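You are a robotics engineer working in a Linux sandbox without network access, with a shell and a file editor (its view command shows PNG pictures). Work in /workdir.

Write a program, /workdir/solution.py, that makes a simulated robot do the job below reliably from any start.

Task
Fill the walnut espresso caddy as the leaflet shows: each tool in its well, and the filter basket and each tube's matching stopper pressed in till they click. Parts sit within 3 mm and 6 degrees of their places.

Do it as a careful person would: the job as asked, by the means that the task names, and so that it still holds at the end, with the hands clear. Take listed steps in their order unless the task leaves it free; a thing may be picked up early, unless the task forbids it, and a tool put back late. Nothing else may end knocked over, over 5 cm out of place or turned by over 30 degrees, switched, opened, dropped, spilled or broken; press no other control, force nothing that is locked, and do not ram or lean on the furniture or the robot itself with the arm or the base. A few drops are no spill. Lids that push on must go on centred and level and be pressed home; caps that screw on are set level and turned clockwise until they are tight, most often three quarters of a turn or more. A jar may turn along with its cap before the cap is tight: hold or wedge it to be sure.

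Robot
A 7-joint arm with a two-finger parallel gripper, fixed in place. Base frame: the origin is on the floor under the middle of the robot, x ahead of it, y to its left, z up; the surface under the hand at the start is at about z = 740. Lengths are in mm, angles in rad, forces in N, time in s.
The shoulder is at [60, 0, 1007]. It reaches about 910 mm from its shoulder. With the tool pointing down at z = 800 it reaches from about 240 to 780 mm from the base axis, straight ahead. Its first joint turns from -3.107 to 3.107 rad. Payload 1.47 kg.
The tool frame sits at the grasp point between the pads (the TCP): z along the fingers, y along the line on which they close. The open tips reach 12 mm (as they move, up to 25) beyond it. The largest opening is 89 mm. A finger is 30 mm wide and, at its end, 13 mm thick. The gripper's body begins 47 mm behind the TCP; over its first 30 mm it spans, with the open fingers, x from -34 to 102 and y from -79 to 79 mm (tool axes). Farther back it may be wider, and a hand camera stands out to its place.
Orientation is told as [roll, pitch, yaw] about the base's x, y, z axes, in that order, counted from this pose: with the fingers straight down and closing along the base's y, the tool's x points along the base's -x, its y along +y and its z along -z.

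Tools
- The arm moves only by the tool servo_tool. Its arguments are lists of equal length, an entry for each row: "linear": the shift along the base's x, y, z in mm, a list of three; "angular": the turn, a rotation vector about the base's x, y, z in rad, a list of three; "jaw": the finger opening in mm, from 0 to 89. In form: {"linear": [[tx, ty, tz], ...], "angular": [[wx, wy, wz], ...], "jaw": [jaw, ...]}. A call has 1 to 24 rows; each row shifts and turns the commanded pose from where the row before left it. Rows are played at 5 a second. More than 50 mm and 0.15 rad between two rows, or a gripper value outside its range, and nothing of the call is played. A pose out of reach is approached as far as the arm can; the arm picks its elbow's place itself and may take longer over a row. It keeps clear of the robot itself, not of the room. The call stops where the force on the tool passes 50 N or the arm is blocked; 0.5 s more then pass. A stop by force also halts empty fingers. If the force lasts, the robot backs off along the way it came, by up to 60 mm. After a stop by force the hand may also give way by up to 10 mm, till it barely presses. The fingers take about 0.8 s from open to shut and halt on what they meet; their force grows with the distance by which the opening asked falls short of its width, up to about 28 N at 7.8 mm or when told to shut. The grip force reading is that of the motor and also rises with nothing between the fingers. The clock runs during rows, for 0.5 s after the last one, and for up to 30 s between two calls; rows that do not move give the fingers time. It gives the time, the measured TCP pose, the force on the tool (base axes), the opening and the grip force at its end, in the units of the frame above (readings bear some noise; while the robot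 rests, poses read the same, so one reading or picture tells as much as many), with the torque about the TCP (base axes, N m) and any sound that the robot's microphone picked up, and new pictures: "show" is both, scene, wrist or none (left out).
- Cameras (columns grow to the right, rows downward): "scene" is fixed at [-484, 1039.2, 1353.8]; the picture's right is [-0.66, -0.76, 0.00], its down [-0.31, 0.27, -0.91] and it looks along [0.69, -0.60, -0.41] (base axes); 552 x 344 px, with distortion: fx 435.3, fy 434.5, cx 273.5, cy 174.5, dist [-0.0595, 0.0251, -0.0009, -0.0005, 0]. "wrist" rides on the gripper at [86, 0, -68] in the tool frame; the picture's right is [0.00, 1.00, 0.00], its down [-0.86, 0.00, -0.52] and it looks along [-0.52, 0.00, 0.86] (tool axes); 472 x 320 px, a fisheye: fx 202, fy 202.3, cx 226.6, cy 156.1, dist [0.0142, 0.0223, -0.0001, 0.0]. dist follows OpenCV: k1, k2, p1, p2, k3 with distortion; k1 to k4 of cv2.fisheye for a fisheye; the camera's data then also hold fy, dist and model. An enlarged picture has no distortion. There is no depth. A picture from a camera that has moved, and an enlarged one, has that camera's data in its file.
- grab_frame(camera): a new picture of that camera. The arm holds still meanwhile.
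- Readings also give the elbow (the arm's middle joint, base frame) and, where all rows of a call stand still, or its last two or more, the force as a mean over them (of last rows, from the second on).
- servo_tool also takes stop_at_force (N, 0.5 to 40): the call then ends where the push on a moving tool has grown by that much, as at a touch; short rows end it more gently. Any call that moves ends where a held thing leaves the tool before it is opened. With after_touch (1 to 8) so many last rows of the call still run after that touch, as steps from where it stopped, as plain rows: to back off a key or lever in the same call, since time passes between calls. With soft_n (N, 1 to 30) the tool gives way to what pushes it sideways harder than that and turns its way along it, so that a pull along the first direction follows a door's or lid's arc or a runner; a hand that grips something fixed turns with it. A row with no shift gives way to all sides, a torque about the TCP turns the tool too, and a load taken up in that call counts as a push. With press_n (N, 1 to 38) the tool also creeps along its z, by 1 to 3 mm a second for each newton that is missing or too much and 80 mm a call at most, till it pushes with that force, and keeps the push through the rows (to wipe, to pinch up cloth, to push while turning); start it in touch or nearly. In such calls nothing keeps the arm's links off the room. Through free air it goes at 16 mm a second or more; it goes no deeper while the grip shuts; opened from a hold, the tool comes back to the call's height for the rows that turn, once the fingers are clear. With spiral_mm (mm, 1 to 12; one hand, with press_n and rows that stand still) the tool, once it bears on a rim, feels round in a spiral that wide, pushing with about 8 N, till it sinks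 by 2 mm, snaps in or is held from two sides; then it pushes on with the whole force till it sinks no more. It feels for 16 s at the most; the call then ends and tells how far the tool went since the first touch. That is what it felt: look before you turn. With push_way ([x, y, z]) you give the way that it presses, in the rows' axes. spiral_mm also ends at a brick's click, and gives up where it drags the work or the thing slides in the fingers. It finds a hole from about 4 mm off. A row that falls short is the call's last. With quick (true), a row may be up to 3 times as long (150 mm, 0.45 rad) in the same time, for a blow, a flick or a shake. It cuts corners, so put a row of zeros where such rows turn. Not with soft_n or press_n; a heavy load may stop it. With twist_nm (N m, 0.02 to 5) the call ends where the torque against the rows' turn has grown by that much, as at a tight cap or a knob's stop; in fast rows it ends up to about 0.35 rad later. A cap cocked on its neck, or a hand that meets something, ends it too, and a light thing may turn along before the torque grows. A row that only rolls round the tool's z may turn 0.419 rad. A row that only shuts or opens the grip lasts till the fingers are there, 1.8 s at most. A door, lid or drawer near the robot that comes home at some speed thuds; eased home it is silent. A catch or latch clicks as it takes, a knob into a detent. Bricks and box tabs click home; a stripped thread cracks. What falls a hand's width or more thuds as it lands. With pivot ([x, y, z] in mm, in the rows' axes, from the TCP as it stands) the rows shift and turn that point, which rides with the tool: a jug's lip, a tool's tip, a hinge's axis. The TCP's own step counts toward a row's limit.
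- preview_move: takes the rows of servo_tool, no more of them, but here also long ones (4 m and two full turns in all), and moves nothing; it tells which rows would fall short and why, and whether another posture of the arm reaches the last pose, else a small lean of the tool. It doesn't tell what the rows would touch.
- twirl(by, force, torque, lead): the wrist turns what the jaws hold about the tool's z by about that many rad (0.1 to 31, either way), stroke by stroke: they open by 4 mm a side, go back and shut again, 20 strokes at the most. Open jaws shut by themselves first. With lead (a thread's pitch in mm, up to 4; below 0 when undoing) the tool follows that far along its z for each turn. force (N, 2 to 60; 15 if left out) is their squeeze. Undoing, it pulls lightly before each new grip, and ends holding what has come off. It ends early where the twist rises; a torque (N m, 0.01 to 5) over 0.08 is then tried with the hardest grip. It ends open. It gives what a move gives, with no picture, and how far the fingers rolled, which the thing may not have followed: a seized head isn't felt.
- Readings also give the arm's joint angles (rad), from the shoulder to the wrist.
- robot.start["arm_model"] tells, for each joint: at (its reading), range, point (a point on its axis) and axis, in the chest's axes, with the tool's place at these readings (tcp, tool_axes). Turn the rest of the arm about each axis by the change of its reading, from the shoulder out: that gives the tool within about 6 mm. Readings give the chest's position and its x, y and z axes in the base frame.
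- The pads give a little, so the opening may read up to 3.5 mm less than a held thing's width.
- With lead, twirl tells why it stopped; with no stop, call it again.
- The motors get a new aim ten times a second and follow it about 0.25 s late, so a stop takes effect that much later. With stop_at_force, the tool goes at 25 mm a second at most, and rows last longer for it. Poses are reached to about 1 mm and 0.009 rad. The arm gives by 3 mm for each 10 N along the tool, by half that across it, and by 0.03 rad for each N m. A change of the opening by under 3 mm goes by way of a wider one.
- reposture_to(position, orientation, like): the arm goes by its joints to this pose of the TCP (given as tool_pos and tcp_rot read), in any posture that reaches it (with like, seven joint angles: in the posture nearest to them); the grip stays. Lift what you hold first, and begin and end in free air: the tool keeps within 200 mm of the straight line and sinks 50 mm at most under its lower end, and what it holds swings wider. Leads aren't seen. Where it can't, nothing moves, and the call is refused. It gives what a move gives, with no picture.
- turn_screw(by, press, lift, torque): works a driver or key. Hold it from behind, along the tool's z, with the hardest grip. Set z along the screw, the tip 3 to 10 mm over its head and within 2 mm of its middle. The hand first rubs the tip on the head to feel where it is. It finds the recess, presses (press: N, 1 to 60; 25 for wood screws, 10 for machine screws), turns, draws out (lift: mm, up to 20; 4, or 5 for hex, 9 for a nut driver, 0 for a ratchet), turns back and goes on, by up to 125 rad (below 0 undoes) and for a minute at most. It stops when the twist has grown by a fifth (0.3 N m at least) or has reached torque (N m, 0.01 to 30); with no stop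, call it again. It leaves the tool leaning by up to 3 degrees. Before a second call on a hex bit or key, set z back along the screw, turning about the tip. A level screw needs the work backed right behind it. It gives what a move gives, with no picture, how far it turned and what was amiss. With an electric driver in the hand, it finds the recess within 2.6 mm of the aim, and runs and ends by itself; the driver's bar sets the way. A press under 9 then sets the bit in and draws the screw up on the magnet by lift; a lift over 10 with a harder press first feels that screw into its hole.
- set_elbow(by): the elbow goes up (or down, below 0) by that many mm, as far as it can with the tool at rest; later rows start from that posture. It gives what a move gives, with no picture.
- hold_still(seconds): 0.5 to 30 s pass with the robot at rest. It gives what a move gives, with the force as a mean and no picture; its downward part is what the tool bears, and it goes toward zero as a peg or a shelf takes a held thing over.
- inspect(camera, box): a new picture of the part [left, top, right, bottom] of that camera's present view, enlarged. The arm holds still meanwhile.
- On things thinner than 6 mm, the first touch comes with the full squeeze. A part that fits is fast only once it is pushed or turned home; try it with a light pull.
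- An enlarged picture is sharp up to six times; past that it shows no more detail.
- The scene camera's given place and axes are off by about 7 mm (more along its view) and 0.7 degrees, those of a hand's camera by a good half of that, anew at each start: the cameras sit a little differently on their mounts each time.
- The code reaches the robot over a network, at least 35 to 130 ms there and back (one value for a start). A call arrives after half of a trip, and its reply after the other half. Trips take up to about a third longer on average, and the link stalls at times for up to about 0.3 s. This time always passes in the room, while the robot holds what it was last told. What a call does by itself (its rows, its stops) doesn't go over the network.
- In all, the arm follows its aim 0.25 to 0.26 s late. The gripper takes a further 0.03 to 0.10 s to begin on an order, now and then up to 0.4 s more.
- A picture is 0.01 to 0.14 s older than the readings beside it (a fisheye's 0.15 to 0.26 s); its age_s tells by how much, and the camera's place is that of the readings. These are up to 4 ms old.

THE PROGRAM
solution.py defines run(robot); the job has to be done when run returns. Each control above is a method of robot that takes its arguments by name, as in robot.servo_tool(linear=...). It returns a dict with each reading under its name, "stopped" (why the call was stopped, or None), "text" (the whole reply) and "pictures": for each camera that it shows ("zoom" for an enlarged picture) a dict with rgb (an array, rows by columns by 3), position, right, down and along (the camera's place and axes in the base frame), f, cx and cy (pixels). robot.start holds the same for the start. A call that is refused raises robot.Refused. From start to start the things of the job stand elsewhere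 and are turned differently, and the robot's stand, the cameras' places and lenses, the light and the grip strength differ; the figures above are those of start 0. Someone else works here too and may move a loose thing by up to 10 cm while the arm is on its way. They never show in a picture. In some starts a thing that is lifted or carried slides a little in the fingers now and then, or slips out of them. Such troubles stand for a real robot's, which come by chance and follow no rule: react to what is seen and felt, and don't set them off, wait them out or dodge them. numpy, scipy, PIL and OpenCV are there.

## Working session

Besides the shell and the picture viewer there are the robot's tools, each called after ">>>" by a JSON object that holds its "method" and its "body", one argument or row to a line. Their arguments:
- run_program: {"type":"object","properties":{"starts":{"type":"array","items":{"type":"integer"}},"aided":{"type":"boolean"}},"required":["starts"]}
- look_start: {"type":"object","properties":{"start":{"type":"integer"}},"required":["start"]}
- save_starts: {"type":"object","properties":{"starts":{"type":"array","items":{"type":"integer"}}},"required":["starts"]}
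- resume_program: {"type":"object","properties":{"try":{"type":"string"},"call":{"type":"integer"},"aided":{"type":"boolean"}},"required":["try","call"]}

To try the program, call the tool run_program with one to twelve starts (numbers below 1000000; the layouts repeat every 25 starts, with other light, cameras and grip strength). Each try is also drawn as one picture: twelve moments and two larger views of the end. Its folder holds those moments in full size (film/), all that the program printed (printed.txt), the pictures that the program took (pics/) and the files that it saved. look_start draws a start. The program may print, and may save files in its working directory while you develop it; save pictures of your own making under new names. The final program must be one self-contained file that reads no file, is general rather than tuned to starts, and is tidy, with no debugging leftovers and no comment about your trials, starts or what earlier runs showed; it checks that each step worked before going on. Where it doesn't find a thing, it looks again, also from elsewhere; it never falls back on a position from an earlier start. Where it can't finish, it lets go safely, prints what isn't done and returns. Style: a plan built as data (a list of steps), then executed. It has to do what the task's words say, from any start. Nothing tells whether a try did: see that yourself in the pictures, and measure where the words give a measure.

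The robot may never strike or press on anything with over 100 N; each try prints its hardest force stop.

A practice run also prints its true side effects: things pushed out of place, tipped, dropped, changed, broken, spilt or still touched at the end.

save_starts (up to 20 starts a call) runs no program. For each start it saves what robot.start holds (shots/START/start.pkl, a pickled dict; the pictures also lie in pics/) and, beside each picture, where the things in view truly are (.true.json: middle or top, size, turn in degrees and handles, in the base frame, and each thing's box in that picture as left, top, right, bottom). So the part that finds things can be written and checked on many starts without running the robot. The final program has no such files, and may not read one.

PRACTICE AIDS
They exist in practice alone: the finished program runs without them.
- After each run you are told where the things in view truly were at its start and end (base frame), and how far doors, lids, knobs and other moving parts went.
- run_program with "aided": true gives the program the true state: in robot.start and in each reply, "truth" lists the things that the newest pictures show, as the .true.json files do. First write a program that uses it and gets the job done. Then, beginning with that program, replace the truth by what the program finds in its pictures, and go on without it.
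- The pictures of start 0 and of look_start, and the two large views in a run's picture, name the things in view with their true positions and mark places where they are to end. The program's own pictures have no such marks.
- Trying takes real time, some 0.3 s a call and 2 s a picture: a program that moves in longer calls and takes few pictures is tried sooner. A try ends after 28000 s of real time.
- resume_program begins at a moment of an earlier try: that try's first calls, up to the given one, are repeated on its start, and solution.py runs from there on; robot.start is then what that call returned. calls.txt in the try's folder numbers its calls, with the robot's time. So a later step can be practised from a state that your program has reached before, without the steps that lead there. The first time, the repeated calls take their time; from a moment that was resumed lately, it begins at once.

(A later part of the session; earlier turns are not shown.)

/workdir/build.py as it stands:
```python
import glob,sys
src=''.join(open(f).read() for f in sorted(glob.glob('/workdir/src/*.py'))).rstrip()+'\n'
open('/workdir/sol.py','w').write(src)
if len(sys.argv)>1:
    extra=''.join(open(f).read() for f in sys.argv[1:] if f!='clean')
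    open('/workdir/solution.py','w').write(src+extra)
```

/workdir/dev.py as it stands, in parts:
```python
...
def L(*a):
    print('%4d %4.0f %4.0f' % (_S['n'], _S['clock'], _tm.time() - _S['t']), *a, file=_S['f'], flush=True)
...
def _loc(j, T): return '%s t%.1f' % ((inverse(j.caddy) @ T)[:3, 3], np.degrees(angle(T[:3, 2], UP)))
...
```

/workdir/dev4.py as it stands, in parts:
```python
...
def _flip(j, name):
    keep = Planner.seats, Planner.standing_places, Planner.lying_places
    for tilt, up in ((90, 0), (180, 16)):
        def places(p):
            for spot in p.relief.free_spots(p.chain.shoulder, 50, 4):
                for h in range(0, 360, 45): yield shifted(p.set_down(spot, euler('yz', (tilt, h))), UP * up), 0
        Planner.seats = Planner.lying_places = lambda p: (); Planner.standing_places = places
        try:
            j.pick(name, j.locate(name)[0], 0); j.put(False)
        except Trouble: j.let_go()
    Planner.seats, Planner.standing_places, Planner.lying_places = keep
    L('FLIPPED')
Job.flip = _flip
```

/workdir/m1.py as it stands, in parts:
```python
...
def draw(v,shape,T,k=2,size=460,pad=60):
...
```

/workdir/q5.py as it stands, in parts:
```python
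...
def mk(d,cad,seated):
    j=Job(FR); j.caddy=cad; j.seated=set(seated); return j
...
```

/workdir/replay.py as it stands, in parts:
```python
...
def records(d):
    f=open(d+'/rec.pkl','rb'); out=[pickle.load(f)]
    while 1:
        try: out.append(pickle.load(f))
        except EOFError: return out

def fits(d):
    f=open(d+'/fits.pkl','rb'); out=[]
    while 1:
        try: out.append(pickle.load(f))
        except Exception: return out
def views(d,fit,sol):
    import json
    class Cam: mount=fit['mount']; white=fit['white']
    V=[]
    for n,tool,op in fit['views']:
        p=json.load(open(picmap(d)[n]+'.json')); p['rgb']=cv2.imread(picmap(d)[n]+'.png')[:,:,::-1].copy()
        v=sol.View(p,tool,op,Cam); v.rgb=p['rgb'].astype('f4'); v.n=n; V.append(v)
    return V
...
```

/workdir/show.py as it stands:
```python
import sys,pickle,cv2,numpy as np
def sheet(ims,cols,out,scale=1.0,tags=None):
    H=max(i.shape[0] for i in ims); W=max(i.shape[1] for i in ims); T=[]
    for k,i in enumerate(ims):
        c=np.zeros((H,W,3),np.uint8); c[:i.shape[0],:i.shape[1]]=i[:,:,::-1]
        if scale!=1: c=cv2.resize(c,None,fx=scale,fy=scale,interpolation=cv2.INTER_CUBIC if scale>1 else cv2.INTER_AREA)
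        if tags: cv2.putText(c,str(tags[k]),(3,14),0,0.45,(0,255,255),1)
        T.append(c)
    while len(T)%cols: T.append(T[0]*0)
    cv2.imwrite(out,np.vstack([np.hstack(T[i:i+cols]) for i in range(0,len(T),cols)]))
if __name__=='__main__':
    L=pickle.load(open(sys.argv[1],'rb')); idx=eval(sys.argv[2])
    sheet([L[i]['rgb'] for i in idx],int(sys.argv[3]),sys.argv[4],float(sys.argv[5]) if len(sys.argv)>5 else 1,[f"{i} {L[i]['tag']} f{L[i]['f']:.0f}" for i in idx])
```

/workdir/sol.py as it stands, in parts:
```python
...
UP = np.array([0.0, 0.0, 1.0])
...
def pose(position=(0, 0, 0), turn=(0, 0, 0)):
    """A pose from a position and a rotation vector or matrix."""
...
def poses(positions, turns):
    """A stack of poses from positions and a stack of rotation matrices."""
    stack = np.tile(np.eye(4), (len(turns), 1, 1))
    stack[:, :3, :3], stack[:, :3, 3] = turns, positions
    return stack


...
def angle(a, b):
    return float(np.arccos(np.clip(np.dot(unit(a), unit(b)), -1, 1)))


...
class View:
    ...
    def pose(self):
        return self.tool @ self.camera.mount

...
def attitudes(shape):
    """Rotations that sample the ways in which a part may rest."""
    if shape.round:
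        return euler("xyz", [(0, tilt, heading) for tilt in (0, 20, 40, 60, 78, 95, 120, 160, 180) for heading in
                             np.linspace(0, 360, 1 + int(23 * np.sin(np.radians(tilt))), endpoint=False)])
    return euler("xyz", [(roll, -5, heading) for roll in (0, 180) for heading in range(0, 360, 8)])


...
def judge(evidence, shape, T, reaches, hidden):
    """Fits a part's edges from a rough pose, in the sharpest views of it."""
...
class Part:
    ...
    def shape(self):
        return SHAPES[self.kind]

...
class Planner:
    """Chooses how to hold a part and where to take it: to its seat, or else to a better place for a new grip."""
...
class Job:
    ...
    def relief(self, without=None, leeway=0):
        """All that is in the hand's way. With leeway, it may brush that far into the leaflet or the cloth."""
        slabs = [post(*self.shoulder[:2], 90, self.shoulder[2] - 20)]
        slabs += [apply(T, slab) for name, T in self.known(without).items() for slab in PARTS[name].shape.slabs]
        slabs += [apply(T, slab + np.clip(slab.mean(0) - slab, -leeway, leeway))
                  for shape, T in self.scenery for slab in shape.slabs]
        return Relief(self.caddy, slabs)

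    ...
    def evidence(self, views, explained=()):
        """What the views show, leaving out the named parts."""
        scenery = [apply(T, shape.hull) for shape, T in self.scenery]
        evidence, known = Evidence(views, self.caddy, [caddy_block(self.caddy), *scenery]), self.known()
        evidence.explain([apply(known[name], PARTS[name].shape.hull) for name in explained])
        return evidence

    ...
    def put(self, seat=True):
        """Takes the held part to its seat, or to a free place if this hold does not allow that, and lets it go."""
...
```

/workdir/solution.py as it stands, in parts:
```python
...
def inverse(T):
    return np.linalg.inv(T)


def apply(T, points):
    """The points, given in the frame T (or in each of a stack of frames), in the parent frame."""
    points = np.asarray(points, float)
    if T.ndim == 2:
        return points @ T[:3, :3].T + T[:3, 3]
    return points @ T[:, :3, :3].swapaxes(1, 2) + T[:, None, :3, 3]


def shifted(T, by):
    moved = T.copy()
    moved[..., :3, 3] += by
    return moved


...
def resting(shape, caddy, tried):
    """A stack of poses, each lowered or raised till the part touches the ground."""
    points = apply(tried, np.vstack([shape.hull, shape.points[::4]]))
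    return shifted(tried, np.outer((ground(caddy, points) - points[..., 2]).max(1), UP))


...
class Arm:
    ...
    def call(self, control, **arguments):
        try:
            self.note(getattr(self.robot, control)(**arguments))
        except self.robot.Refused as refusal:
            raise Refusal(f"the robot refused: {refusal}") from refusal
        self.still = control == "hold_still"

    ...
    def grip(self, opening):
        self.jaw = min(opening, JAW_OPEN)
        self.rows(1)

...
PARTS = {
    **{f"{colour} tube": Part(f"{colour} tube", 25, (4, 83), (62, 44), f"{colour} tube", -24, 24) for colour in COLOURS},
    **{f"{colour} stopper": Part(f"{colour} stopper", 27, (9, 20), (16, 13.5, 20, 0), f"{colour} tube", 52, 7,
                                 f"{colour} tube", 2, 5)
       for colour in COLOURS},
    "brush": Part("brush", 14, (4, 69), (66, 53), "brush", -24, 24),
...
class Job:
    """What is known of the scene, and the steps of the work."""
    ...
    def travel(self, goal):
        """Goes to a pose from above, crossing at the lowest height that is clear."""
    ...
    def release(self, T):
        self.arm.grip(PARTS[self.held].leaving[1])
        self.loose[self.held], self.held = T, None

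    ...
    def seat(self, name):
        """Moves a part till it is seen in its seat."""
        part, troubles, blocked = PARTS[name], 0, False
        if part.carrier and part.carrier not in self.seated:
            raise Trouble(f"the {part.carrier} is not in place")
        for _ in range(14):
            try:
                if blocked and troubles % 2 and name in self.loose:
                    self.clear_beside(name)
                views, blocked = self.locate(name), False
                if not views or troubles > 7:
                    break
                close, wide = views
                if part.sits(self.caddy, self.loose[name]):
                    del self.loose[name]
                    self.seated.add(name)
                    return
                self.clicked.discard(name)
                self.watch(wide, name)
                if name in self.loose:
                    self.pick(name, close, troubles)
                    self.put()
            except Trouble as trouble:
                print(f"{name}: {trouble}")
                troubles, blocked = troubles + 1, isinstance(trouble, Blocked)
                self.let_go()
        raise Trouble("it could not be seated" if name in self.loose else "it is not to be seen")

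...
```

>>> {"method": "run_program", "body": {
  "starts": [1337,1339,1342,1346],
  "aided": true
}}

```text
start 1337: the program ran to its end; ended at 380 s after 176 calls; force stops 0; side effects: none; picture: runs/025_start1337/film.png
truly, at the start (base frame, mm): yellow bean tube middle [381.0, 559.0, 794.0], turned -39.0 degrees; red bean tube middle [428.0, 456.0, 794.0], turned 65.0 degrees; teal bean tube middle [590.0, 144.0, 794.0], turned 53.0 degrees; basket brush middle [589.0, 384.0, 806.0], turned -45.0 degrees; black dosing cup middle [319.0, 531.0, 781.0], turned 40.0 degrees; shot glass middle [559.0, 335.0, 780.0], turned -133.0 degrees; shot glass middle [539.0, 590.0, 761.0], turned 137.0 degrees; coffee tamper middle [225.0, 443.0, 789.0], turned 147.0 degrees; copper coffee leveller middle [223.0, 658.0, 764.0], turned -24.0 degrees; portafilter middle [743.0, 185.0, 766.0], turned 106.0 degrees; yellow tube stopper middle [622.0, 445.0, 752.0], turned -19.0 degrees; red tube stopper middle [181.0, 479.0, 762.0], turned 38.0 degrees; teal tube stopper middle [307.0, 749.0, 750.0], turned -26.0 degrees; filter basket middle [630.0, 40.0, 765.0], turned 92.0 degrees; walnut espresso caddy middle [432.0, 305.0, 774.0], turned -45.0 degrees
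truly, at the end (base frame, mm): yellow bean tube middle [381.0, 559.0, 794.0], turned -39.0 degrees; red bean tube middle [428.0, 456.0, 794.0], turned 65.0 degrees; teal bean tube middle [590.0, 144.0, 794.0], turned 53.0 degrees; basket brush middle [589.0, 384.0, 806.0], turned -45.0 degrees; black dosing cup middle [319.0, 531.0, 781.0], turned 40.0 degrees; shot glass middle [559.0, 335.0, 780.0], turned -133.0 degrees; shot glass middle [539.0, 590.0, 761.0], turned 137.0 degrees; coffee tamper middle [225.0, 443.0, 789.0], turned 147.0 degrees; copper coffee leveller middle [223.0, 658.0, 764.0], turned -24.0 degrees; portafilter middle [743.0, 185.0, 766.0], turned 106.0 degrees; yellow tube stopper middle [622.0, 445.0, 752.0], turned -19.0 degrees; red tube stopper middle [181.0, 479.0, 762.0], turned 38.0 degrees; teal tube stopper middle [307.0, 749.0, 750.0], turned -26.0 degrees; filter basket middle [630.0, 108.0, 765.0], turned -82.0 degrees; walnut espresso caddy middle [432.0, 305.0, 774.0], turned -45.0 degrees; espresso caddy board middle [476.0, 349.0, 756.0], turned -45.0 degrees
portafilter: there is no place to take it to
portafilter: there is no place to take it to
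portafilter: there is no place to take it to
portafilter: there is no place to take it to
portafilter: there is no place to take it to
portafilter: there is no place to take it to
portafilter: there is no place to take it to
portafilter: there is no place to take it to
seat portafilter: it could not be seated
seat basket: the portafilter is not in place
press basket: it is not in its seat
Not done: seat portafilter, flip basket, seat basket, press basket.

start 1339: the program ran to its end; ended at 343 s after 173 calls; force stops 0; side effects: none; picture: runs/025_start1339/film.png
truly, at the start (base frame, mm): yellow bean tube middle [615.0, -256.0, 782.0], turned 116.0 degrees; red bean tube middle [590.0, -26.0, 794.0], turned -22.0 degrees; teal bean tube middle [650.0, -182.0, 753.0], turned 91.0 degrees; basket brush middle [538.0, -195.0, 806.0], turned -90.0 degrees; black dosing cup middle [470.0, 192.0, 781.0], turned 52.0 degrees; shot glass middle [276.0, 237.0, 780.0], turned 91.0 degrees; shot glass middle [366.0, -479.0, 780.0], turned 115.0 degrees; coffee tamper middle [578.0, 51.0, 789.0], turned 177.0 degrees; copper coffee leveller middle [361.0, 212.0, 769.0], turned -157.0 degrees; portafilter middle [512.0, -467.0, 766.0], turned -4.0 degrees; yellow tube stopper middle [586.0, 156.0, 762.0], turned -60.0 degrees; red tube stopper middle [389.0, 283.0, 750.0], turned 110.0 degrees; teal tube stopper middle [532.0, 277.0, 750.0], turned -103.0 degrees; filter basket middle [306.0, -356.0, 765.0], turned 34.0 degrees; walnut espresso caddy middle [371.0, -140.0, 774.0], turned -90.0 degrees
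truly, at the end (base frame, mm): yellow bean tube middle [615.0, -256.0, 782.0], turned 116.0 degrees; red bean tube middle [590.0, -26.0, 794.0], turned -22.0 degrees; teal bean tube middle [650.0, -182.0, 753.0], turned 91.0 degrees; basket brush middle [538.0, -195.0, 806.0], turned -90.0 degrees; black dosing cup middle [470.0, 192.0, 781.0], turned 52.0 degrees; shot glass middle [276.0, 237.0, 780.0], turned 91.0 degrees; shot glass middle [366.0, -479.0, 780.0], turned 115.0 degrees; coffee tamper middle [578.0, 51.0, 789.0], turned 177.0 degrees; copper coffee leveller middle [361.0, 212.0, 769.0], turned -157.0 degrees; portafilter middle [336.0, -205.0, 789.0], turned -90.0 degrees; yellow tube stopper middle [586.0, 156.0, 762.0], turned -60.0 degrees; red tube stopper middle [389.0, 283.0, 750.0], turned 110.0 degrees; teal tube stopper middle [532.0, 277.0, 750.0], turned -103.0 degrees; filter basket middle [336.0, -258.0, 792.0], turned 70.0 degrees; walnut espresso caddy middle [371.0, -140.0, 774.0], turned -90.0 degrees; espresso caddy board middle [433.0, -140.0, 756.0], turned -90.0 degrees
Not done: flip basket.

start 1342: the program ran to its end; ended at 366 s after 183 calls; force stops 0; side effects: none; picture: runs/025_start1342/film.png
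truly, at the start (base frame, mm): yellow bean tube middle [499.0, 431.0, 782.0], turned 165.0 degrees; red bean tube middle [460.0, 285.0, 794.0], turned -81.0 degrees; teal bean tube middle [579.0, 22.0, 794.0], turned 28.0 degrees; basket brush middle [589.0, 243.0, 806.0], turned -45.0 degrees; black dosing cup middle [251.0, 418.0, 781.0], turned 57.0 degrees; shot glass middle [127.0, 434.0, 773.0], turned 92.0 degrees; shot glass middle [725.0, 148.0, 780.0], turned 140.0 degrees; coffee tamper middle [392.0, 607.0, 760.0], turned 172.0 degrees; copper coffee leveller middle [173.0, 313.0, 769.0], turned -161.0 degrees; portafilter middle [634.0, -104.0, 766.0], turned -168.0 degrees; yellow tube stopper middle [349.0, 393.0, 762.0], turned -82.0 degrees; red tube stopper middle [303.0, 483.0, 762.0], turned -89.0 degrees; teal tube stopper middle [251.0, 507.0, 762.0], turned 137.0 degrees; filter basket middle [621.0, 191.0, 765.0], turned 27.0 degrees; walnut espresso caddy middle [432.0, 164.0, 774.0], turned -45.0 degrees; espresso caddy board middle [476.0, 207.0, 756.0], turned -45.0 degrees
truly, at the end (base frame, mm): yellow bean tube middle [499.0, 431.0, 782.0], turned 165.0 degrees; red bean tube middle [460.0, 285.0, 794.0], turned -81.0 degrees; teal bean tube middle [579.0, 22.0, 794.0], turned 28.0 degrees; basket brush middle [589.0, 243.0, 806.0], turned -45.0 degrees; black dosing cup middle [251.0, 418.0, 781.0], turned 57.0 degrees; shot glass middle [127.0, 434.0, 773.0], turned 92.0 degrees; shot glass middle [726.0, 148.0, 780.0], turned 140.0 degrees; coffee tamper middle [392.0, 607.0, 760.0], turned 172.0 degrees; copper coffee leveller middle [173.0, 313.0, 769.0], turned -161.0 degrees; portafilter middle [453.0, 94.0, 789.0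], turned -45.0 degrees; yellow tube stopper middle [349.0, 393.0, 762.0], turned -82.0 degrees; red tube stopper middle [303.0, 483.0, 762.0], turned -89.0 degrees; teal tube stopper middle [251.0, 507.0, 762.0], turned 137.0 degrees; filter basket middle [491.0, 56.0, 792.0], turned -35.0 degrees; walnut espresso caddy middle [432.0, 164.0, 774.0], turned -45.0 degrees; espresso caddy board middle [476.0, 207.0, 756.0], turned -45.0 degrees
Not done: flip basket.

start 1346: the program ran to its end; ended at 385 s after 182 calls; force stops 0; side effects: none; picture: runs/025_start1346/film.png
truly, at the start (base frame, mm): yellow bean tube middle [436.0, 436.0, 794.0], turned 146.0 degrees; red bean tube middle [641.0, 268.0, 794.0], turned 128.0 degrees; teal bean tube middle [325.0, 508.0, 794.0], turned -131.0 degrees; basket brush middle [554.0, 349.0, 806.0], turned -45.0 degrees; black dosing cup middle [185.0, 529.0, 781.0], turned 138.0 degrees; shot glass middle [472.0, 598.0, 761.0], turned 140.0 degrees; shot glass middle [643.0, 373.0, 768.0], turned -171.0 degrees; coffee tamper middle [174.0, 416.0, 789.0], turned 21.0 degrees; copper coffee leveller middle [102.0, 554.0, 757.0], turned -57.0 degrees; portafilter middle [701.0, 114.0, 766.0], turned 170.0 degrees; yellow tube stopper middle [187.0, 311.0, 750.0], turned 34.0 degrees; red tube stopper middle [260.0, 413.0, 762.0], turned -151.0 degrees; teal tube stopper middle [480.0, 366.0, 762.0], turned 164.0 degrees; filter basket middle [575.0, 52.0, 765.0], turned -75.0 degrees; walnut espresso caddy middle [397.0, 270.0, 774.0], turned -45.0 degrees; espresso caddy board middle [440.0, 313.0, 756.0], turned -45.0 degrees
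truly, at the end (base frame, mm): yellow bean tube middle [436.0, 436.0, 794.0], turned 146.0 degrees; red bean tube middle [641.0, 268.0, 794.0], turned 128.0 degrees; teal bean tube middle [325.0, 508.0, 794.0], turned -131.0 degrees; basket brush middle [554.0, 349.0, 806.0], turned -45.0 degrees; black dosing cup middle [185.0, 529.0, 781.0], turned 138.0 degrees; shot glass middle [472.0, 598.0, 761.0], turned 140.0 degrees; shot glass middle [643.0, 373.0, 768.0], turned -171.0 degrees; coffee tamper middle [174.0, 416.0, 789.0], turned 21.0 degrees; copper coffee leveller middle [102.0, 554.0, 757.0], turned -57.0 degrees; portafilter middle [418.0, 199.0, 789.0], turned -45.0 degrees; yellow tube stopper middle [187.0, 311.0, 750.0], turned 34.0 degrees; red tube stopper middle [260.0, 413.0, 762.0], turned -151.0 degrees; teal tube stopper middle [480.0, 366.0, 762.0], turned 164.0 degrees; filter basket middle [456.0, 161.0, 792.0], turned -17.0 degrees; walnut espresso caddy middle [397.0, 270.0, 774.0], turned -45.0 degrees; espresso caddy board middle [440.0, 313.0, 756.0], turned -45.0 degrees
Not done: flip basket.
```

```bash
cd /workdir; for d in runs/025_start1339 runs/025_start1342 runs/025_start1346; do awk '/SEATED portafilter/{p=1} p' $d/trace.txt | grep -v -E "caddy" | cut -c1-130 | awk '/FLIPPED/{q=1} q || /release|TROUBLE/'; echo; done
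```

```text
 114  231  352   release [129.8 158.2  -0.3] t90.0
 132  261  384 TROUBLE there is no place to take it to
 132  261  384 FLIPPED
 140  277  402   seek basket 2 [112.3 175.4 -29.7] t0.3 c0.72 e0.68 | next 6 c0.63 e0.46
 140  277  406   plan b0 tilt 0 tight 0.5 [ 0.  0. 39.]
 145  291  414   recheck basket 1 c0.92 e0.66 [0.9 0.6 1. ] t0.3
 150  300  422    held c e0.67 dmid [ 0. -0.  0.] drot [ 0.  0. -0.] w 59.0
 155  309  432    held c e0.67 dmid [ 0. -0. -0.] drot [-0. -0.  0.] w 59.0
 157  317  440    insert True [-0.9 -0.  -1.8] tilt 0 F [0.8 0.  1.6]
 158  318  441   release [118. -35.  -3.] t0.0
 167  328  452   recheck basket 2 c0.18 e0.49 [-0.3  0.8  1.3] t1.1
 167  328  452 SEATED basket
 171  340  461    HEARD snap
 172  342  462    STOP servo_tool stopped in row 5: the held thing left the tool; the commanded pose is now the measured one
 173  343  463 PRESSED basket
 173  343  463 END

 124  254  378   release [287.8  -5.8  -0.3] t90.0
 142  285  414 TROUBLE there is no place to take it to
 142  285  414 FLIPPED
 150  297  427   seek basket 2 [272.   13.2 -30.1] t0.1 c0.65 e0.69 | next 5 c0.59 e0.48
 150  297  430   plan b0 tilt 0 tight 0.2 [ 0.  0. 39.]
 155  309  438   recheck basket 1 c0.77 e0.69 [ 0.7 -0.   1. ] t0.3
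 160  318  446    held c e0.71 dmid [-0. -0.  0.] drot [-0.  0. -0.] w 58.8
 165  328  456    held c e0.53 dmid [-0. -0.  0.] drot [ 0.  0. -0.] w 58.8
 168  337  465    insert True [ 0.7 -0.5 -1.9] tilt 0 F [-0.3  0.8  1.6]
 169  338  466   release [118. -35.  -3.] t0.0
 178  352  479   recheck basket 2 c0.14 e0.57 [0.4 0.2 1.2] t1.1
 178  352  479 SEATED basket
 182  364  488    HEARD snap
 183  366  489 PRESSED basket
 183  366  489 END

 123  267  385   release [285.8  -3.8  -0.3] t90.0
 141  298  418 TROUBLE there is no place to take it to
 141  298  418 FLIPPED
 149  314  434   seek basket 2 [267.5  11.6 -30. ] t0.3 c0.66 e0.69 | next 5 c0.58 e0.46
 149  314  436   plan b0 tilt 0 tight 0.2 [ 0.  0. 39.]
 154  326  443   recheck basket 1 c0.30 e0.65 [-0.2 -0.6 -0.5] t0.3
 159  336  451    held c e0.56 dmid [ 0.  0. -0.] drot [ 0.  0. -0.] w 59.0
 163  344  460    held c e0.45 dmid [-0.  0.  0.] drot [-0. -0. -0.] w 59.0
 166  354  468    insert True [-0.2 -0.2 -2. ] tilt 0 F [0.5 0.6 1.7]
 167  355  469   release [118. -35.  -3.] t0.0
 176  367  481   recheck basket 2 c0.14 e0.56 [-0.3  0.4  1.8] t1.3
 176  367  481 SEATED basket
 180  382  490    HEARD snap
 181  384  492    STOP servo_tool stopped in row 5: the held thing left the tool; the commanded pose is now the measured one
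 182  385  493 PRESSED basket
 182  385  493 END
```

```bash
cd /workdir; python3 - <<'E'
s=open('dev4.py').read()
s=s.replace("((90, 0), (180, 16))","((135, 22),)").replace("        try:\n","        Planner.options = lambda p, T, h, c, o, m=0: opt(p, T, h, c, o, 1.55)\n        try:\n").replace("    for tilt","    opt = Planner.options\n    for tilt").replace("    L('FLIPPED')","    Planner.options = opt; L('FLIPPED')")
s=s.replace("j.put(False)","j.set_down = j.release; j.put(False); del j.set_down").replace("    Planner.seats, Planner.standing_places, Planner.lying_places = keep","    Planner.seats, Planner.standing_places, Planner.lying_places = keep")
open('dev4.py','w').write(s)
E
cat dev4.py; python3 build.py dev.py dev4.py
```

```text
# ======== flip test
FILLING = [("seat", "portafilter"), ("flip", "basket"), ("seat", "basket"), ("press", "basket")]
PLAN = [("find_caddy",), ("survey",), *FILLING]
def _flip(j, name):
    keep = Planner.seats, Planner.standing_places, Planner.lying_places
    opt = Planner.options
    for tilt, up in ((135, 22),):
        def places(p):
            for spot in p.relief.free_spots(p.chain.shoulder, 50, 4):
                for h in range(0, 360, 45): yield shifted(p.set_down(spot, euler('yz', (tilt, h))), UP * up), 0
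        Planner.seats = Planner.lying_places = lambda p: (); Planner.standing_places = places
        Planner.options = lambda p, T, h, c, o, m=0: opt(p, T, h, c, o, 1.55)
        try:
            j.pick(name, j.locate(name)[0], 0); j.set_down = j.release; j.put(False); del j.set_down
        except Trouble: j.let_go()
    Planner.seats, Planner.standing_places, Planner.lying_places = keep
    Planner.options = opt; L('FLIPPED')
Job.flip = _flip
```

>>> {"method": "run_program", "body": {
  "starts": [1339,1342],
  "aided": true
}}

```text
start 1339: the program ran to its end; ended at 374 s after 190 calls; force stops 0; side effects: none; picture: runs/026_start1339/film.png
truly, at the start (base frame, mm): yellow bean tube middle [615.0, -256.0, 782.0], turned 116.0 degrees; red bean tube middle [590.0, -26.0, 794.0], turned -22.0 degrees; teal bean tube middle [650.0, -182.0, 753.0], turned 91.0 degrees; basket brush middle [538.0, -195.0, 806.0], turned -90.0 degrees; black dosing cup middle [470.0, 192.0, 781.0], turned 52.0 degrees; shot glass middle [276.0, 237.0, 780.0], turned 91.0 degrees; shot glass middle [366.0, -479.0, 780.0], turned 115.0 degrees; coffee tamper middle [578.0, 51.0, 789.0], turned 177.0 degrees; copper coffee leveller middle [361.0, 212.0, 769.0], turned -157.0 degrees; portafilter middle [512.0, -467.0, 766.0], turned -4.0 degrees; yellow tube stopper middle [586.0, 156.0, 762.0], turned -60.0 degrees; red tube stopper middle [389.0, 283.0, 750.0], turned 110.0 degrees; teal tube stopper middle [532.0, 277.0, 750.0], turned -103.0 degrees; filter basket middle [306.0, -356.0, 765.0], turned 34.0 degrees; walnut espresso caddy middle [371.0, -140.0, 774.0], turned -90.0 degrees
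truly, at the end (base frame, mm): yellow bean tube middle [615.0, -256.0, 782.0], turned 116.0 degrees; red bean tube middle [590.0, -26.0, 794.0], turned -22.0 degrees; teal bean tube middle [650.0, -182.0, 753.0], turned 91.0 degrees; basket brush middle [538.0, -195.0, 806.0], turned -90.0 degrees; black dosing cup middle [470.0, 192.0, 781.0], turned 52.0 degrees; shot glass middle [276.0, 237.0, 780.0], turned 91.0 degrees; shot glass middle [366.0, -479.0, 780.0], turned 115.0 degrees; coffee tamper middle [578.0, 51.0, 789.0], turned 177.0 degrees; copper coffee leveller middle [361.0, 212.0, 769.0], turned -157.0 degrees; portafilter middle [336.0, -205.0, 789.0], turned -90.0 degrees; yellow tube stopper middle [586.0, 156.0, 762.0], turned -60.0 degrees; red tube stopper middle [389.0, 283.0, 750.0], turned 110.0 degrees; teal tube stopper middle [532.0, 277.0, 750.0], turned -103.0 degrees; filter basket middle [336.0, -258.0, 792.0], turned 10.0 degrees; walnut espresso caddy middle [371.0, -140.0, 774.0], turned -90.0 degrees; espresso caddy board middle [433.0, -140.0, 756.0], turned -90.0 degrees
Not done: flip basket.

start 1342: the program ran to its end; ended at 286 s after 146 calls; force stops 0; side effects: none; picture: runs/026_start1342/film.png
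truly, at the start (base frame, mm): yellow bean tube middle [499.0, 431.0, 782.0], turned 165.0 degrees; red bean tube middle [460.0, 285.0, 794.0], turned -81.0 degrees; teal bean tube middle [579.0, 22.0, 794.0], turned 28.0 degrees; basket brush middle [589.0, 243.0, 806.0], turned -45.0 degrees; black dosing cup middle [251.0, 418.0, 781.0], turned 57.0 degrees; shot glass middle [127.0, 434.0, 773.0], turned 92.0 degrees; shot glass middle [725.0, 148.0, 780.0], turned 140.0 degrees; coffee tamper middle [392.0, 607.0, 760.0], turned 172.0 degrees; copper coffee leveller middle [173.0, 313.0, 769.0], turned -161.0 degrees; portafilter middle [634.0, -104.0, 766.0], turned -168.0 degrees; yellow tube stopper middle [349.0, 393.0, 762.0], turned -82.0 degrees; red tube stopper middle [303.0, 483.0, 762.0], turned -89.0 degrees; teal tube stopper middle [251.0, 507.0, 762.0], turned 137.0 degrees; filter basket middle [621.0, 191.0, 765.0], turned 27.0 degrees; walnut espresso caddy middle [432.0, 164.0, 774.0], turned -45.0 degrees; espresso caddy board middle [476.0, 207.0, 756.0], turned -45.0 degrees
truly, at the end (base frame, mm): yellow bean tube middle [499.0, 431.0, 782.0], turned 165.0 degrees; red bean tube middle [460.0, 285.0, 794.0], turned -81.0 degrees; teal bean tube middle [579.0, 22.0, 794.0], turned 28.0 degrees; basket brush middle [589.0, 243.0, 806.0], turned -45.0 degrees; black dosing cup middle [251.0, 418.0, 781.0], turned 57.0 degrees; shot glass middle [127.0, 434.0, 773.0], turned 92.0 degrees; shot glass middle [726.0, 148.0, 780.0], turned 140.0 degrees; coffee tamper middle [392.0, 607.0, 760.0], turned 172.0 degrees; copper coffee leveller middle [173.0, 313.0, 769.0], turned -161.0 degrees; portafilter middle [454.0, 93.0, 789.0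], turned -45.0 degrees; yellow tube stopper middle [349.0, 393.0, 762.0], turned -82.0 degrees; red tube stopper middle [303.0, 483.0, 762.0], turned -89.0 degrees; teal tube stopper middle [251.0, 507.0, 762.0], turned 137.0 degrees; filter basket middle [491.0, 55.0, 792.0], turned 53.0 degrees; walnut espresso caddy middle [432.0, 164.0, 774.0], turned -45.0 degrees; espresso caddy board middle [476.0, 207.0, 756.0], turned -45.0 degrees
Not done: flip basket.
```

```bash
cd /workdir; for d in runs/026_start*; do awk '/SEATED portafilter/{p=1} p' $d/trace.txt | grep -v -E "caddy" | cut -c1-130 | awk '/FLIPPED/{q=1} q || /release|TROUBLE|plan/'; echo; done
```

```text
  95  191  242   plan b50 tilt 50 tight 0.7 [-10.4   0.   34.2]
 108  217  264 TROUBLE the robot refused: it found no way there; nothing moved
 114  227  274   release [238.  -13.8  31.2] t135.0
 114  227  274 FLIPPED
 124  244  292   seek basket 2 [233.4  21.2 -29.6] t0.8 c0.80 e0.66 | next 14 c0.66 e0.35
 132  259  307   seek basket 2 [233.4  21.2 -29.9] t0.3 c0.68 e0.66 | next 6 c0.62 e0.42
 132  259  310   plan b0 tilt 0 tight 0.2 [ 0.  0. 39.]
 137  272  317   recheck basket 1 c0.85 e0.66 [ 0.9 -0.1  1.3] t0.3
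 142  281  325    held c e0.57 dmid [ 0.  0. -0.] drot [-0.  0. -0.] w 58.6
 147  289  334    held c e0.66 dmid [0. 0. 0.] drot [-0.  0. -0.] w 58.6
 150  296  340   release [139.  149.  -29.6] t0.0
 159  311  355   seek basket 2 [139.5 149.  -29.8] t0.4 c0.71 e0.66 | next 8 c0.51 e0.36
 159  311  358   plan b0 tilt 0 tight 0.2 [ 0.  0. 39.]
 164  326  366   recheck basket 1 c0.52 e0.64 [ 0.2  0.5 -0.5] t0.3
 169  334  374    held c e0.66 dmid [ 0. -0. -0.] drot [0. 0. 0.] w 58.7
 173  340  381    held c e0.43 dmid [-0.  0. -0.] drot [-0.  0.  0.] w 58.7
 175  349  389    insert True [-0.4 -0.6 -1.1] tilt 0 F [-0.3  0.3  1.6]
 176  350  390   release [118. -35.  -3.] t0.0
 185  361  403   recheck basket 2 c0.19 e0.50 [0.4 0.  1.5] t1.0
 185  361  403 SEATED basket
 189  372  411    HEARD snap
 190  374  413 PRESSED basket
 190  374  413 END

 105  203  252 TROUBLE there is no place to take it to
 105  203  252 FLIPPED
 113  216  266   seek basket 2 [113.8 153.3 -29.4] t0.4 c0.68 e0.69 | next 13 c0.60 e0.35
 113  216  269   plan b0 tilt 0 tight 0.3 [ 0.  0. 39.]
 118  231  278   recheck basket 1 c0.47 e0.69 [ 0.1 -0.2 -0.5] t0.3
 123  240  287    held c e0.70 dmid [ 0. -0.  0.] drot [ 0.  0. -0.] w 58.4
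 128  247  297    held c e0.52 dmid [ 0. -0. -0.] drot [-0.  0.  0.] w 58.4
 131  258  307    insert True [ 0.6 -0.  -2.3] tilt 0 F [-0.4  0.6  2. ]
 132  258  307   release [118. -35.  -3.] t0.0
 141  272  321   recheck basket 2 c0.14 e0.57 [ 0.2 -0.   1.9] t1.2
 141  272  321 SEATED basket
 145  285  329    HEARD snap
 146  286  330 PRESSED basket
 146  286  330 END
```

```bash
cd /workdir; cat > dev4.py <<'E'

# ======== flip test
FILLING = [("seat", "portafilter"), ("seat", "basket"), ("press", "basket")]
PLAN = [("find_caddy",), ("survey",), *FILLING]
_put = Job.put
_dr = dict(n=0, rng=None)
def _put2(j, seat=True):
    a = j.arm; T = a.tool @ inverse(j.hold)
    _dr['rng'] = rng = _dr['rng'] or np.random.default_rng(int(abs(a.tool[:3, 3]).sum() * 100))
    if j.held != 'basket' or _dr['n'] >= 7 or T[2, 2] < 0.95: return _put(j, seat)
    _dr['n'] += 1
    at = apply(j.caddy, (rng.uniform(162, 171), rng.uniform(-30, 30), rng.uniform(35, 55)))
    j.travel(shifted(a.tool, at - T[:3, 3])); T = a.tool @ inverse(j.hold)
    L('DROP', _loc(j, T)); a.grip(65); a.call('hold_still', seconds=1.5); j.release(resting(PARTS['basket'].shape, j.caddy, T[None])[0])
Job.put = _put2
E
python3 build.py dev.py dev4.py; sed -i 's/for _ in range(14):/for _ in range(24):/' solution.py
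```

```text
(no output)
```

>>> {"method": "run_program", "body": {
  "starts": [1339,1342,1346,1340],
  "aided": true
}}

```text
start 1339: the program ran to its end; ended at 372 s after 185 calls; force stops 0; side effects: none; picture: runs/027_start1339/film.png
truly, at the start (base frame, mm): yellow bean tube middle [615.0, -256.0, 782.0], turned 116.0 degrees; red bean tube middle [590.0, -26.0, 794.0], turned -22.0 degrees; teal bean tube middle [650.0, -182.0, 753.0], turned 91.0 degrees; basket brush middle [538.0, -195.0, 806.0], turned -90.0 degrees; black dosing cup middle [470.0, 192.0, 781.0], turned 52.0 degrees; shot glass middle [276.0, 237.0, 780.0], turned 91.0 degrees; shot glass middle [366.0, -479.0, 780.0], turned 115.0 degrees; coffee tamper middle [578.0, 51.0, 789.0], turned 177.0 degrees; copper coffee leveller middle [361.0, 212.0, 769.0], turned -157.0 degrees; portafilter middle [512.0, -467.0, 766.0], turned -4.0 degrees; yellow tube stopper middle [586.0, 156.0, 762.0], turned -60.0 degrees; red tube stopper middle [389.0, 283.0, 750.0], turned 110.0 degrees; teal tube stopper middle [532.0, 277.0, 750.0], turned -103.0 degrees; filter basket middle [306.0, -356.0, 765.0], turned 34.0 degrees; walnut espresso caddy middle [371.0, -140.0, 774.0], turned -90.0 degrees
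truly, at the end (base frame, mm): yellow bean tube middle [615.0, -256.0, 782.0], turned 116.0 degrees; red bean tube middle [590.0, -26.0, 794.0], turned -22.0 degrees; teal bean tube middle [650.0, -182.0, 753.0], turned 91.0 degrees; basket brush middle [538.0, -195.0, 806.0], turned -90.0 degrees; black dosing cup middle [470.0, 192.0, 781.0], turned 52.0 degrees; shot glass middle [276.0, 237.0, 780.0], turned 91.0 degrees; shot glass middle [366.0, -479.0, 780.0], turned 115.0 degrees; coffee tamper middle [578.0, 51.0, 789.0], turned 177.0 degrees; copper coffee leveller middle [361.0, 212.0, 769.0], turned -157.0 degrees; portafilter middle [337.0, -205.0, 789.0], turned -90.0 degrees; yellow tube stopper middle [586.0, 156.0, 762.0], turned -60.0 degrees; red tube stopper middle [389.0, 283.0, 750.0], turned 110.0 degrees; teal tube stopper middle [532.0, 277.0, 750.0], turned -103.0 degrees; filter basket middle [393.0, -330.0, 780.0], turned 6.0 degrees; walnut espresso caddy middle [371.0, -140.0, 774.0], turned -90.0 degrees; espresso caddy board middle [433.0, -140.0, 756.0], turned -90.0 degrees
press basket: it did not click
Not done: press basket.

start 1342: the program ran to its end; ended at 332 s after 172 calls; force stops 0; side effects: none; picture: runs/027_start1342/film.png
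truly, at the start (base frame, mm): yellow bean tube middle [499.0, 431.0, 782.0], turned 165.0 degrees; red bean tube middle [460.0, 285.0, 794.0], turned -81.0 degrees; teal bean tube middle [579.0, 22.0, 794.0], turned 28.0 degrees; basket brush middle [589.0, 243.0, 806.0], turned -45.0 degrees; black dosing cup middle [251.0, 418.0, 781.0], turned 57.0 degrees; shot glass middle [127.0, 434.0, 773.0], turned 92.0 degrees; shot glass middle [725.0, 148.0, 780.0], turned 140.0 degrees; coffee tamper middle [392.0, 607.0, 760.0], turned 172.0 degrees; copper coffee leveller middle [173.0, 313.0, 769.0], turned -161.0 degrees; portafilter middle [634.0, -104.0, 766.0], turned -168.0 degrees; yellow tube stopper middle [349.0, 393.0, 762.0], turned -82.0 degrees; red tube stopper middle [303.0, 483.0, 762.0], turned -89.0 degrees; teal tube stopper middle [251.0, 507.0, 762.0], turned 137.0 degrees; filter basket middle [621.0, 191.0, 765.0], turned 27.0 degrees; walnut espresso caddy middle [432.0, 164.0, 774.0], turned -45.0 degrees; espresso caddy board middle [476.0, 207.0, 756.0], turned -45.0 degrees
truly, at the end (base frame, mm): yellow bean tube middle [499.0, 431.0, 782.0], turned 165.0 degrees; red bean tube middle [460.0, 285.0, 794.0], turned -81.0 degrees; teal bean tube middle [581.0, 21.0, 794.0], turned 31.0 degrees; basket brush middle [589.0, 243.0, 806.0], turned -45.0 degrees; black dosing cup middle [251.0, 418.0, 781.0], turned 57.0 degrees; shot glass middle [127.0, 434.0, 773.0], turned 92.0 degrees; shot glass middle [726.0, 148.0, 780.0], turned 140.0 degrees; coffee tamper middle [392.0, 607.0, 760.0], turned 172.0 degrees; copper coffee leveller middle [173.0, 313.0, 769.0], turned -161.0 degrees; portafilter middle [454.0, 93.0, 789.0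], turned -46.0 degrees; yellow tube stopper middle [349.0, 393.0, 762.0], turned -82.0 degrees; red tube stopper middle [303.0, 483.0, 762.0], turned -89.0 degrees; teal tube stopper middle [251.0, 507.0, 762.0], turned 137.0 degrees; filter basket middle [491.0, 55.0, 792.0], turned -45.0 degrees; walnut espresso caddy middle [432.0, 164.0, 774.0], turned -45.0 degrees; espresso caddy board middle [476.0, 207.0, 756.0], turned -45.0 degrees
The caddy is filled.

start 1346: the program ran to its end; ended at 399 s after 193 calls; force stops 0; side effects: none; picture: runs/027_start1346/film.png
truly, at the start (base frame, mm): yellow bean tube middle [436.0, 436.0, 794.0], turned 146.0 degrees; red bean tube middle [641.0, 268.0, 794.0], turned 128.0 degrees; teal bean tube middle [325.0, 508.0, 794.0], turned -131.0 degrees; basket brush middle [554.0, 349.0, 806.0], turned -45.0 degrees; black dosing cup middle [185.0, 529.0, 781.0], turned 138.0 degrees; shot glass middle [472.0, 598.0, 761.0], turned 140.0 degrees; shot glass middle [643.0, 373.0, 768.0], turned -171.0 degrees; coffee tamper middle [174.0, 416.0, 789.0], turned 21.0 degrees; copper coffee leveller middle [102.0, 554.0, 757.0], turned -57.0 degrees; portafilter middle [701.0, 114.0, 766.0], turned 170.0 degrees; yellow tube stopper middle [187.0, 311.0, 750.0], turned 34.0 degrees; red tube stopper middle [260.0, 413.0, 762.0], turned -151.0 degrees; teal tube stopper middle [480.0, 366.0, 762.0], turned 164.0 degrees; filter basket middle [575.0, 52.0, 765.0], turned -75.0 degrees; walnut espresso caddy middle [397.0, 270.0, 774.0], turned -45.0 degrees; espresso caddy board middle [440.0, 313.0, 756.0], turned -45.0 degrees
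truly, at the end (base frame, mm): yellow bean tube middle [436.0, 436.0, 794.0], turned 146.0 degrees; red bean tube middle [641.0, 268.0, 794.0], turned 128.0 degrees; teal bean tube middle [325.0, 508.0, 794.0], turned -131.0 degrees; basket brush middle [554.0, 349.0, 806.0], turned -45.0 degrees; black dosing cup middle [185.0, 529.0, 781.0], turned 138.0 degrees; shot glass middle [472.0, 598.0, 761.0], turned 140.0 degrees; shot glass middle [643.0, 373.0, 768.0], turned -171.0 degrees; coffee tamper middle [174.0, 416.0, 789.0], turned 21.0 degrees; copper coffee leveller middle [102.0, 554.0, 757.0], turned -57.0 degrees; portafilter middle [419.0, 199.0, 789.0], turned -46.0 degrees; yellow tube stopper middle [187.0, 311.0, 750.0], turned 34.0 degrees; red tube stopper middle [260.0, 413.0, 762.0], turned -151.0 degrees; teal tube stopper middle [480.0, 366.0, 762.0], turned 164.0 degrees; filter basket middle [533.0, 138.0, 780.0], turned -122.0 degrees; walnut espresso caddy middle [397.0, 270.0, 774.0], turned -45.0 degrees; espresso caddy board middle [441.0, 313.0, 756.0], turned -45.0 degrees
press basket: it did not click
Not done: press basket.

start 1340: the program ran to its end; ended at 255 s after 126 calls; force stops 0; side effects: none; picture: runs/027_start1340/film.png
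truly, at the start (base frame, mm): yellow bean tube middle [488.0, 376.0, 794.0], turned -79.0 degrees; red bean tube middle [387.0, 291.0, 794.0], turned -94.0 degrees; teal bean tube middle [721.0, 180.0, 794.0], turned 19.0 degrees; basket brush middle [660.0, 172.0, 806.0], turned -45.0 degrees; black dosing cup middle [239.0, 250.0, 781.0], turned 136.0 degrees; shot glass middle [455.0, 442.0, 780.0], turned 84.0 degrees; shot glass middle [831.0, 38.0, 780.0], turned 174.0 degrees; coffee tamper middle [369.0, 536.0, 782.0], turned -31.0 degrees; copper coffee leveller middle [182.0, 351.0, 763.0], turned -25.0 degrees; portafilter middle [768.0, -152.0, 766.0], turned -104.0 degrees; yellow tube stopper middle [434.0, 325.0, 762.0], turned -131.0 degrees; red tube stopper middle [371.0, 424.0, 762.0], turned -13.0 degrees; teal tube stopper middle [649.0, 250.0, 762.0], turned 101.0 degrees; filter basket middle [606.0, -105.0, 765.0], turned -134.0 degrees; walnut espresso caddy middle [503.0, 93.0, 774.0], turned -45.0 degrees; espresso caddy board middle [547.0, 137.0, 756.0], turned -45.0 degrees
truly, at the end (base frame, mm): yellow bean tube middle [488.0, 376.0, 794.0], turned -79.0 degrees; red bean tube middle [387.0, 291.0, 794.0], turned -94.0 degrees; teal bean tube middle [721.0, 180.0, 794.0], turned 19.0 degrees; basket brush middle [660.0, 172.0, 806.0], turned -45.0 degrees; black dosing cup middle [239.0, 250.0, 781.0], turned 136.0 degrees; shot glass middle [455.0, 442.0, 780.0], turned 84.0 degrees; shot glass middle [831.0, 38.0, 780.0], turned 174.0 degrees; coffee tamper middle [369.0, 536.0, 782.0], turned -31.0 degrees; copper coffee leveller middle [182.0, 351.0, 763.0], turned -25.0 degrees; portafilter middle [768.0, -152.0, 766.0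], turned -104.0 degrees; yellow tube stopper middle [434.0, 325.0, 762.0], turned -131.0 degrees; red tube stopper middle [371.0, 424.0, 762.0], turned -13.0 degrees; teal tube stopper middle [649.0, 250.0, 762.0], turned 101.0 degrees; filter basket middle [606.0, -105.0, 765.0], turned -134.0 degrees; walnut espresso caddy middle [503.0, 93.0, 774.0], turned -45.0 degrees; espresso caddy board middle [547.0, 137.0, 756.0], turned -45.0 degrees
portafilter: there is no place to take it to
portafilter: there is no place to take it to
portafilter: there is no place to take it to
portafilter: there is no place to take it to
portafilter: there is no place to take it to
portafilter: there is no place to take it to
portafilter: there is no place to take it to
portafilter: there is no place to take it to
seat portafilter: it could not be seated
seat basket: the portafilter is not in place
press basket: it is not in its seat
Not done: seat portafilter, seat basket, press basket.
```

```bash
cd /workdir; for d in runs/027_start*; do awk '/SEATED portafilter/{p=1} p' $d/trace.txt | grep -E "DROP|TROUBLE|plan|SEATED|release|seek" | awk '{if($4=="seek"){s=$0} else {if($4=="plan"||$4=="TROUBLE")print s; if (!(p=="DROP"&&$4=="release") && $4!="plan") print; p=$4}}' | cut -c16-110 | sed 's/| next.*//' | head -40; echo; done
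```

```text
SEATED portafilter
  seek basket 2 [216.2 -64.9 -30.5] t0.4 c0.67 e0.62 
DROP [166.1  21.9  36.2] t0.1
SEATED basket
  seek basket 12 [ 188.  -147.4  -27.7] t38.6 c0.22 e0.13 
TROUBLE it did not click


SEATED portafilter
  seek basket 2 [114.3 153.  -29.8] t0.2 c0.71 e0.68 
DROP [165.9 -24.   45.1] t0.0
  seek basket 2 [167.1 -56.3  -7. ] t67.0 c0.00 e0.67 
  release [118. -35.  -3.] t0.0
SEATED basket

SEATED portafilter
  seek basket 2 [280.1 -28.2 -29.1] t0.4 c0.58 e0.68 
DROP [165.5   2.4  44.3] t0.2
SEATED basket
  seek basket 12 [219.6   4.7  -6.7] t79.8 c0.22 e0.21 
TROUBLE it did not click
```

```bash
cd /workdir; for d in runs/027_start1339 runs/027_start1346; do awk '/DROP/{p=1} p' $d/trace.txt | cut -c1-140 | head -24; echo; done
```

```text
 109  211  285 DROP [166.1  21.9  36.2] t0.1
 112  216  287   release [166.1  21.9   0. ] t0.1
 121  227  310   seek basket 2 [218.1  21.2  -7.4] t76.7 c0.33 e0.27 | next 10 c0.44 e0.20
 121  227  325   seek basket 2 [ 218.8 -146.3   -6.9] t116.7 c0.18 e0.22 | next 31 c0.22 e0.19
 157  287  374   recheck leveller 12 c0.89 e0.60 [0.9 0.8 1.5] t6.9
 157  287  374   recheck cup 12 c0.64 e0.54 [-0.3 -0.1 -1.1] t1.0
 157  287  374   recheck red tube 12 c0.33 e0.53 [-0.8  0.1 -0.1] t0.2
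 157  287  375   recheck teal tube 12 c0.68 e0.67 [ 0.4  0.4 -0.2] t1.4
 157  287  375   recheck yellow tube 12 c0.55 e0.57 [-0.8  0.3  0.7] t0.2
 157  287  375   recheck red stopper 12 c0.97 e0.65 [-0.5 -0.3  0.8] t6.5
 157  287  375   recheck teal stopper 12 c0.92 e0.61 [-0.9  0.8 -1.2] t9.1
 157  287  375   recheck yellow stopper 12 c0.99 e0.60 [-0.   0.4  0.1] t3.9
 157  287  376   recheck tamper 12 c0.61 e0.54 [-0.3 -0.1  0.1] t0.5
 157  287  376   recheck inner glass 12 c0.90 e0.58 [-0.1  0.  -2.7] t0.7
 157  287  376   recheck outer glass 12 c0.80 e0.57 [-0.3 -1.3  1.6] t0.7
 157  287  377   recheck brush 12 c0.25 e0.55 [-1.   1.5 -0.8] t5.6
 157  287  389   seek basket 12 [ 295.  -182.9  -31.9] t21.2 c0.19 e0.14 | next 21 c0.21 e0.13
 157  287  400   seek basket 12 [ 188.  -147.4  -27.7] t38.6 c0.22 e0.13 | next 8 c0.22 e0.13
 165  327  421    caddy 2 [-0.2  0.1 -0. ] yaw 0.03 sup 0.58 z 781.4
 165  327  422   recheck basket 2 c0.00 e0.68 [ 0.1  0.2 -2.4] t0.8
 165  327  422 SEATED basket
 170  342  432    STOP servo_tool stopped in row 4: the held thing left the tool; the commanded pose is now the measured one
 177  356  441    STOP servo_tool stopped in row 4: the held thing left the tool; the commanded pose is now the measured one
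 184  370  453    STOP servo_tool stopped in row 5: the held thing left the tool; the commanded pose is now the measured one

 118  234  312 DROP [165.5   2.4  44.3] t0.2
 121  239  314   release [165.5   2.4   0.1] t0.2
 130  250  340   seek basket 2 [160.9   3.7  18.4] t87.2 c0.25 e0.28 | next 5 c0.24 e0.24
 130  250  352   seek basket 2 [  77.5 -140.5  -28.7] t19.9 c0.13 e0.19 | next 12 c0.14 e0.18
 166  312  400   recheck leveller 12 c0.89 e0.60 [ 0.6  1.  -0.8] t1.8
 166  312  400   recheck cup 12 c0.39 e0.50 [-0.1 -0.1  0.1] t0.6
 166  312  400   recheck red tube 12 c0.28 e0.50 [ 0.  -0.  -0.1] t0.5
 166  312  401   recheck teal tube 12 c0.43 e0.55 [-0.4 -0.  -0.4] t0.3
 166  312  401   recheck yellow tube 12 c0.42 e0.50 [0.1 0.1 0.9] t0.4
 166  312  401   recheck red stopper 12 c0.93 e0.61 [ 0.1  0.1 -0.8] t5.1
 166  312  402   recheck teal stopper 12 c0.90 e0.51 [ 0.  -0.   0.2] t2.0
 166  312  402   recheck yellow stopper 12 c0.96 e0.64 [-0.8  0.3 -0.2] t4.2
 166  312  402   recheck tamper 12 c0.55 e0.56 [-0.4  0.3 -0.6] t0.3
 166  312  402   recheck inner glass 12 c0.75 e0.63 [0.5 0.3 0.2] t0.2
 166  312  403   recheck outer glass 12 c0.62 e0.59 [ 0.2  0.1 -0.8] t1.1
 166  312  403   recheck brush 12 c0.26 e0.53 [ 1.2 -0.6 -0.2] t1.7
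 166  312  424   seek basket 12 [219.6   4.7  -6.7] t79.8 c0.22 e0.21 | next 5 c0.25 e0.19
 166  312  442   seek basket 12 [219.6   4.7  -6.7] t79.8 c0.22 e0.21 | next 5 c0.25 e0.19
 174  352  462    caddy 2 [ 0.1 -0.3 -0. ] yaw 0.02 sup 0.60 z 780.5
 174  352  463   recheck basket 2 c0.00 e0.64 [ 0.2 -0.1 -1.2] t0.6
 174  352  463 SEATED basket
 185  382  486    STOP servo_tool stopped in row 5: the held thing left the tool; the commanded pose is now the measured one
 192  398  498    STOP servo_tool stopped in row 5: the held thing left the tool; the commanded pose is now the measured one
 193  399  499 TROUBLE it did not click
```

```bash
cd /workdir; cat > r8.py <<'E'
from q5 import *
from m1 import draw
from show import sheet
name='basket'; ims=[]
for s,c in ((1339,120),(1346,129)):
  d=glob.glob(f'runs/*_start{s}')[-1]; R=records(d)
  for f in fits(d):
    if f['kind']=='seek' and f['name']==name and f['views'][-1][0]==c:
        V=views(d,f,sol)
        j=mk(d,f['extra'],['portafilter']); shape=PARTS[name].shape; ev=j.evidence(V); hid=j.relief(name).hides
        turns=attitudes(shape); tr=[x for x in R[V[-1].n][2]['truth'] if 'filter basket' in x['name']][0]; m=np.array(tr['centre']); print(tr, apply(inverse(j.caddy),m), apply(inverse(j.caddy)@f['T'],shape.middle))
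        r=sorted([judge(ev,shape,T,(9,6,4,2),hid) for T in poses(m-turns@shape.middle,turns)],key=lambda x:-x.edges)
        print([('%.0f'%np.linalg.norm(apply(x.pose,shape.middle)-m),'t%.0f c%.2f e%.2f s%.2f'%(np.degrees(angle(x.pose[:3,2],UP)),x.colour,x.edges,x.sunk)) for x in r[:6]])
        ims+=[draw(v,shape,r[0].pose) for v in V]
sheet(ims,4,'v/a.png')
E
python3 r8.py; grep -h "recheck basket [24] " runs/01[5-9]_*/trace.txt runs/022_*/trace.txt | awk '{print substr($7,2)}' | sort -n | tr '\n' ' '
```

```text
{'name': 'filter basket', 'centre': [533.0, 138.0, 780.0], 'size': [59.0, 59.0, 26.0], 'yaw': -122.0, 'tilt': 82, 'foot_top_z': [738.0, 822.0]} [189.5   3.3  -0.5] [173.9   2.9  19.1]
[('0', 't82 c0.00 e0.62 s0.00'), ('0', 't82 c0.00 e0.62 s0.00'), ('0', 't82 c0.00 e0.62 s0.00'), ('1', 't82 c0.00 e0.61 s0.00'), ('1', 't82 c0.00 e0.61 s0.00'), ('1', 't82 c0.00 e0.61 s0.00')]
-0.95 -0.03 0.03 0.06 0.07 0.07 0.08 0.08 0.08 0.09 0.09 0.09 0.09 0.09 0.09 0.09 0.09 0.09 0.10 0.10 0.10 0.10 0.10 0.10 0.10 0.11 0.11 0.11 0.11 0.11 0.11 0.11 0.11 0.11 0.11 0.11 0.11 0.11 0.11 0.11 0.12 0.12 0.12 0.12 0.12 0.12 0.12 0.12 0.12 0.12 0.12 0.12 0.12 0.12 0.12 0.12 0.12 0.13 0.13 0.13 0.13 0.13 0.13 0.13 0.13 0.13 0.13 0.13 0.13 0.13 0.13 0.13 0.13 0.14 0.14 0.14 0.14 0.14 0.14 0.14 0.14 0.14 0.14 0.14 0.14 0.15 0.15 0.15 0.15 0.15 0.15 0.15 0.15 0.15 0.15 0.16 0.16 0.16 0.17 0.17 0.17 0.18 0.18 0.18 0.18 0.18 0.19 0.19 0.20 0.20 0.20 0.21 0.21 0.22 0.22 0.23 0.23 0.23 
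```

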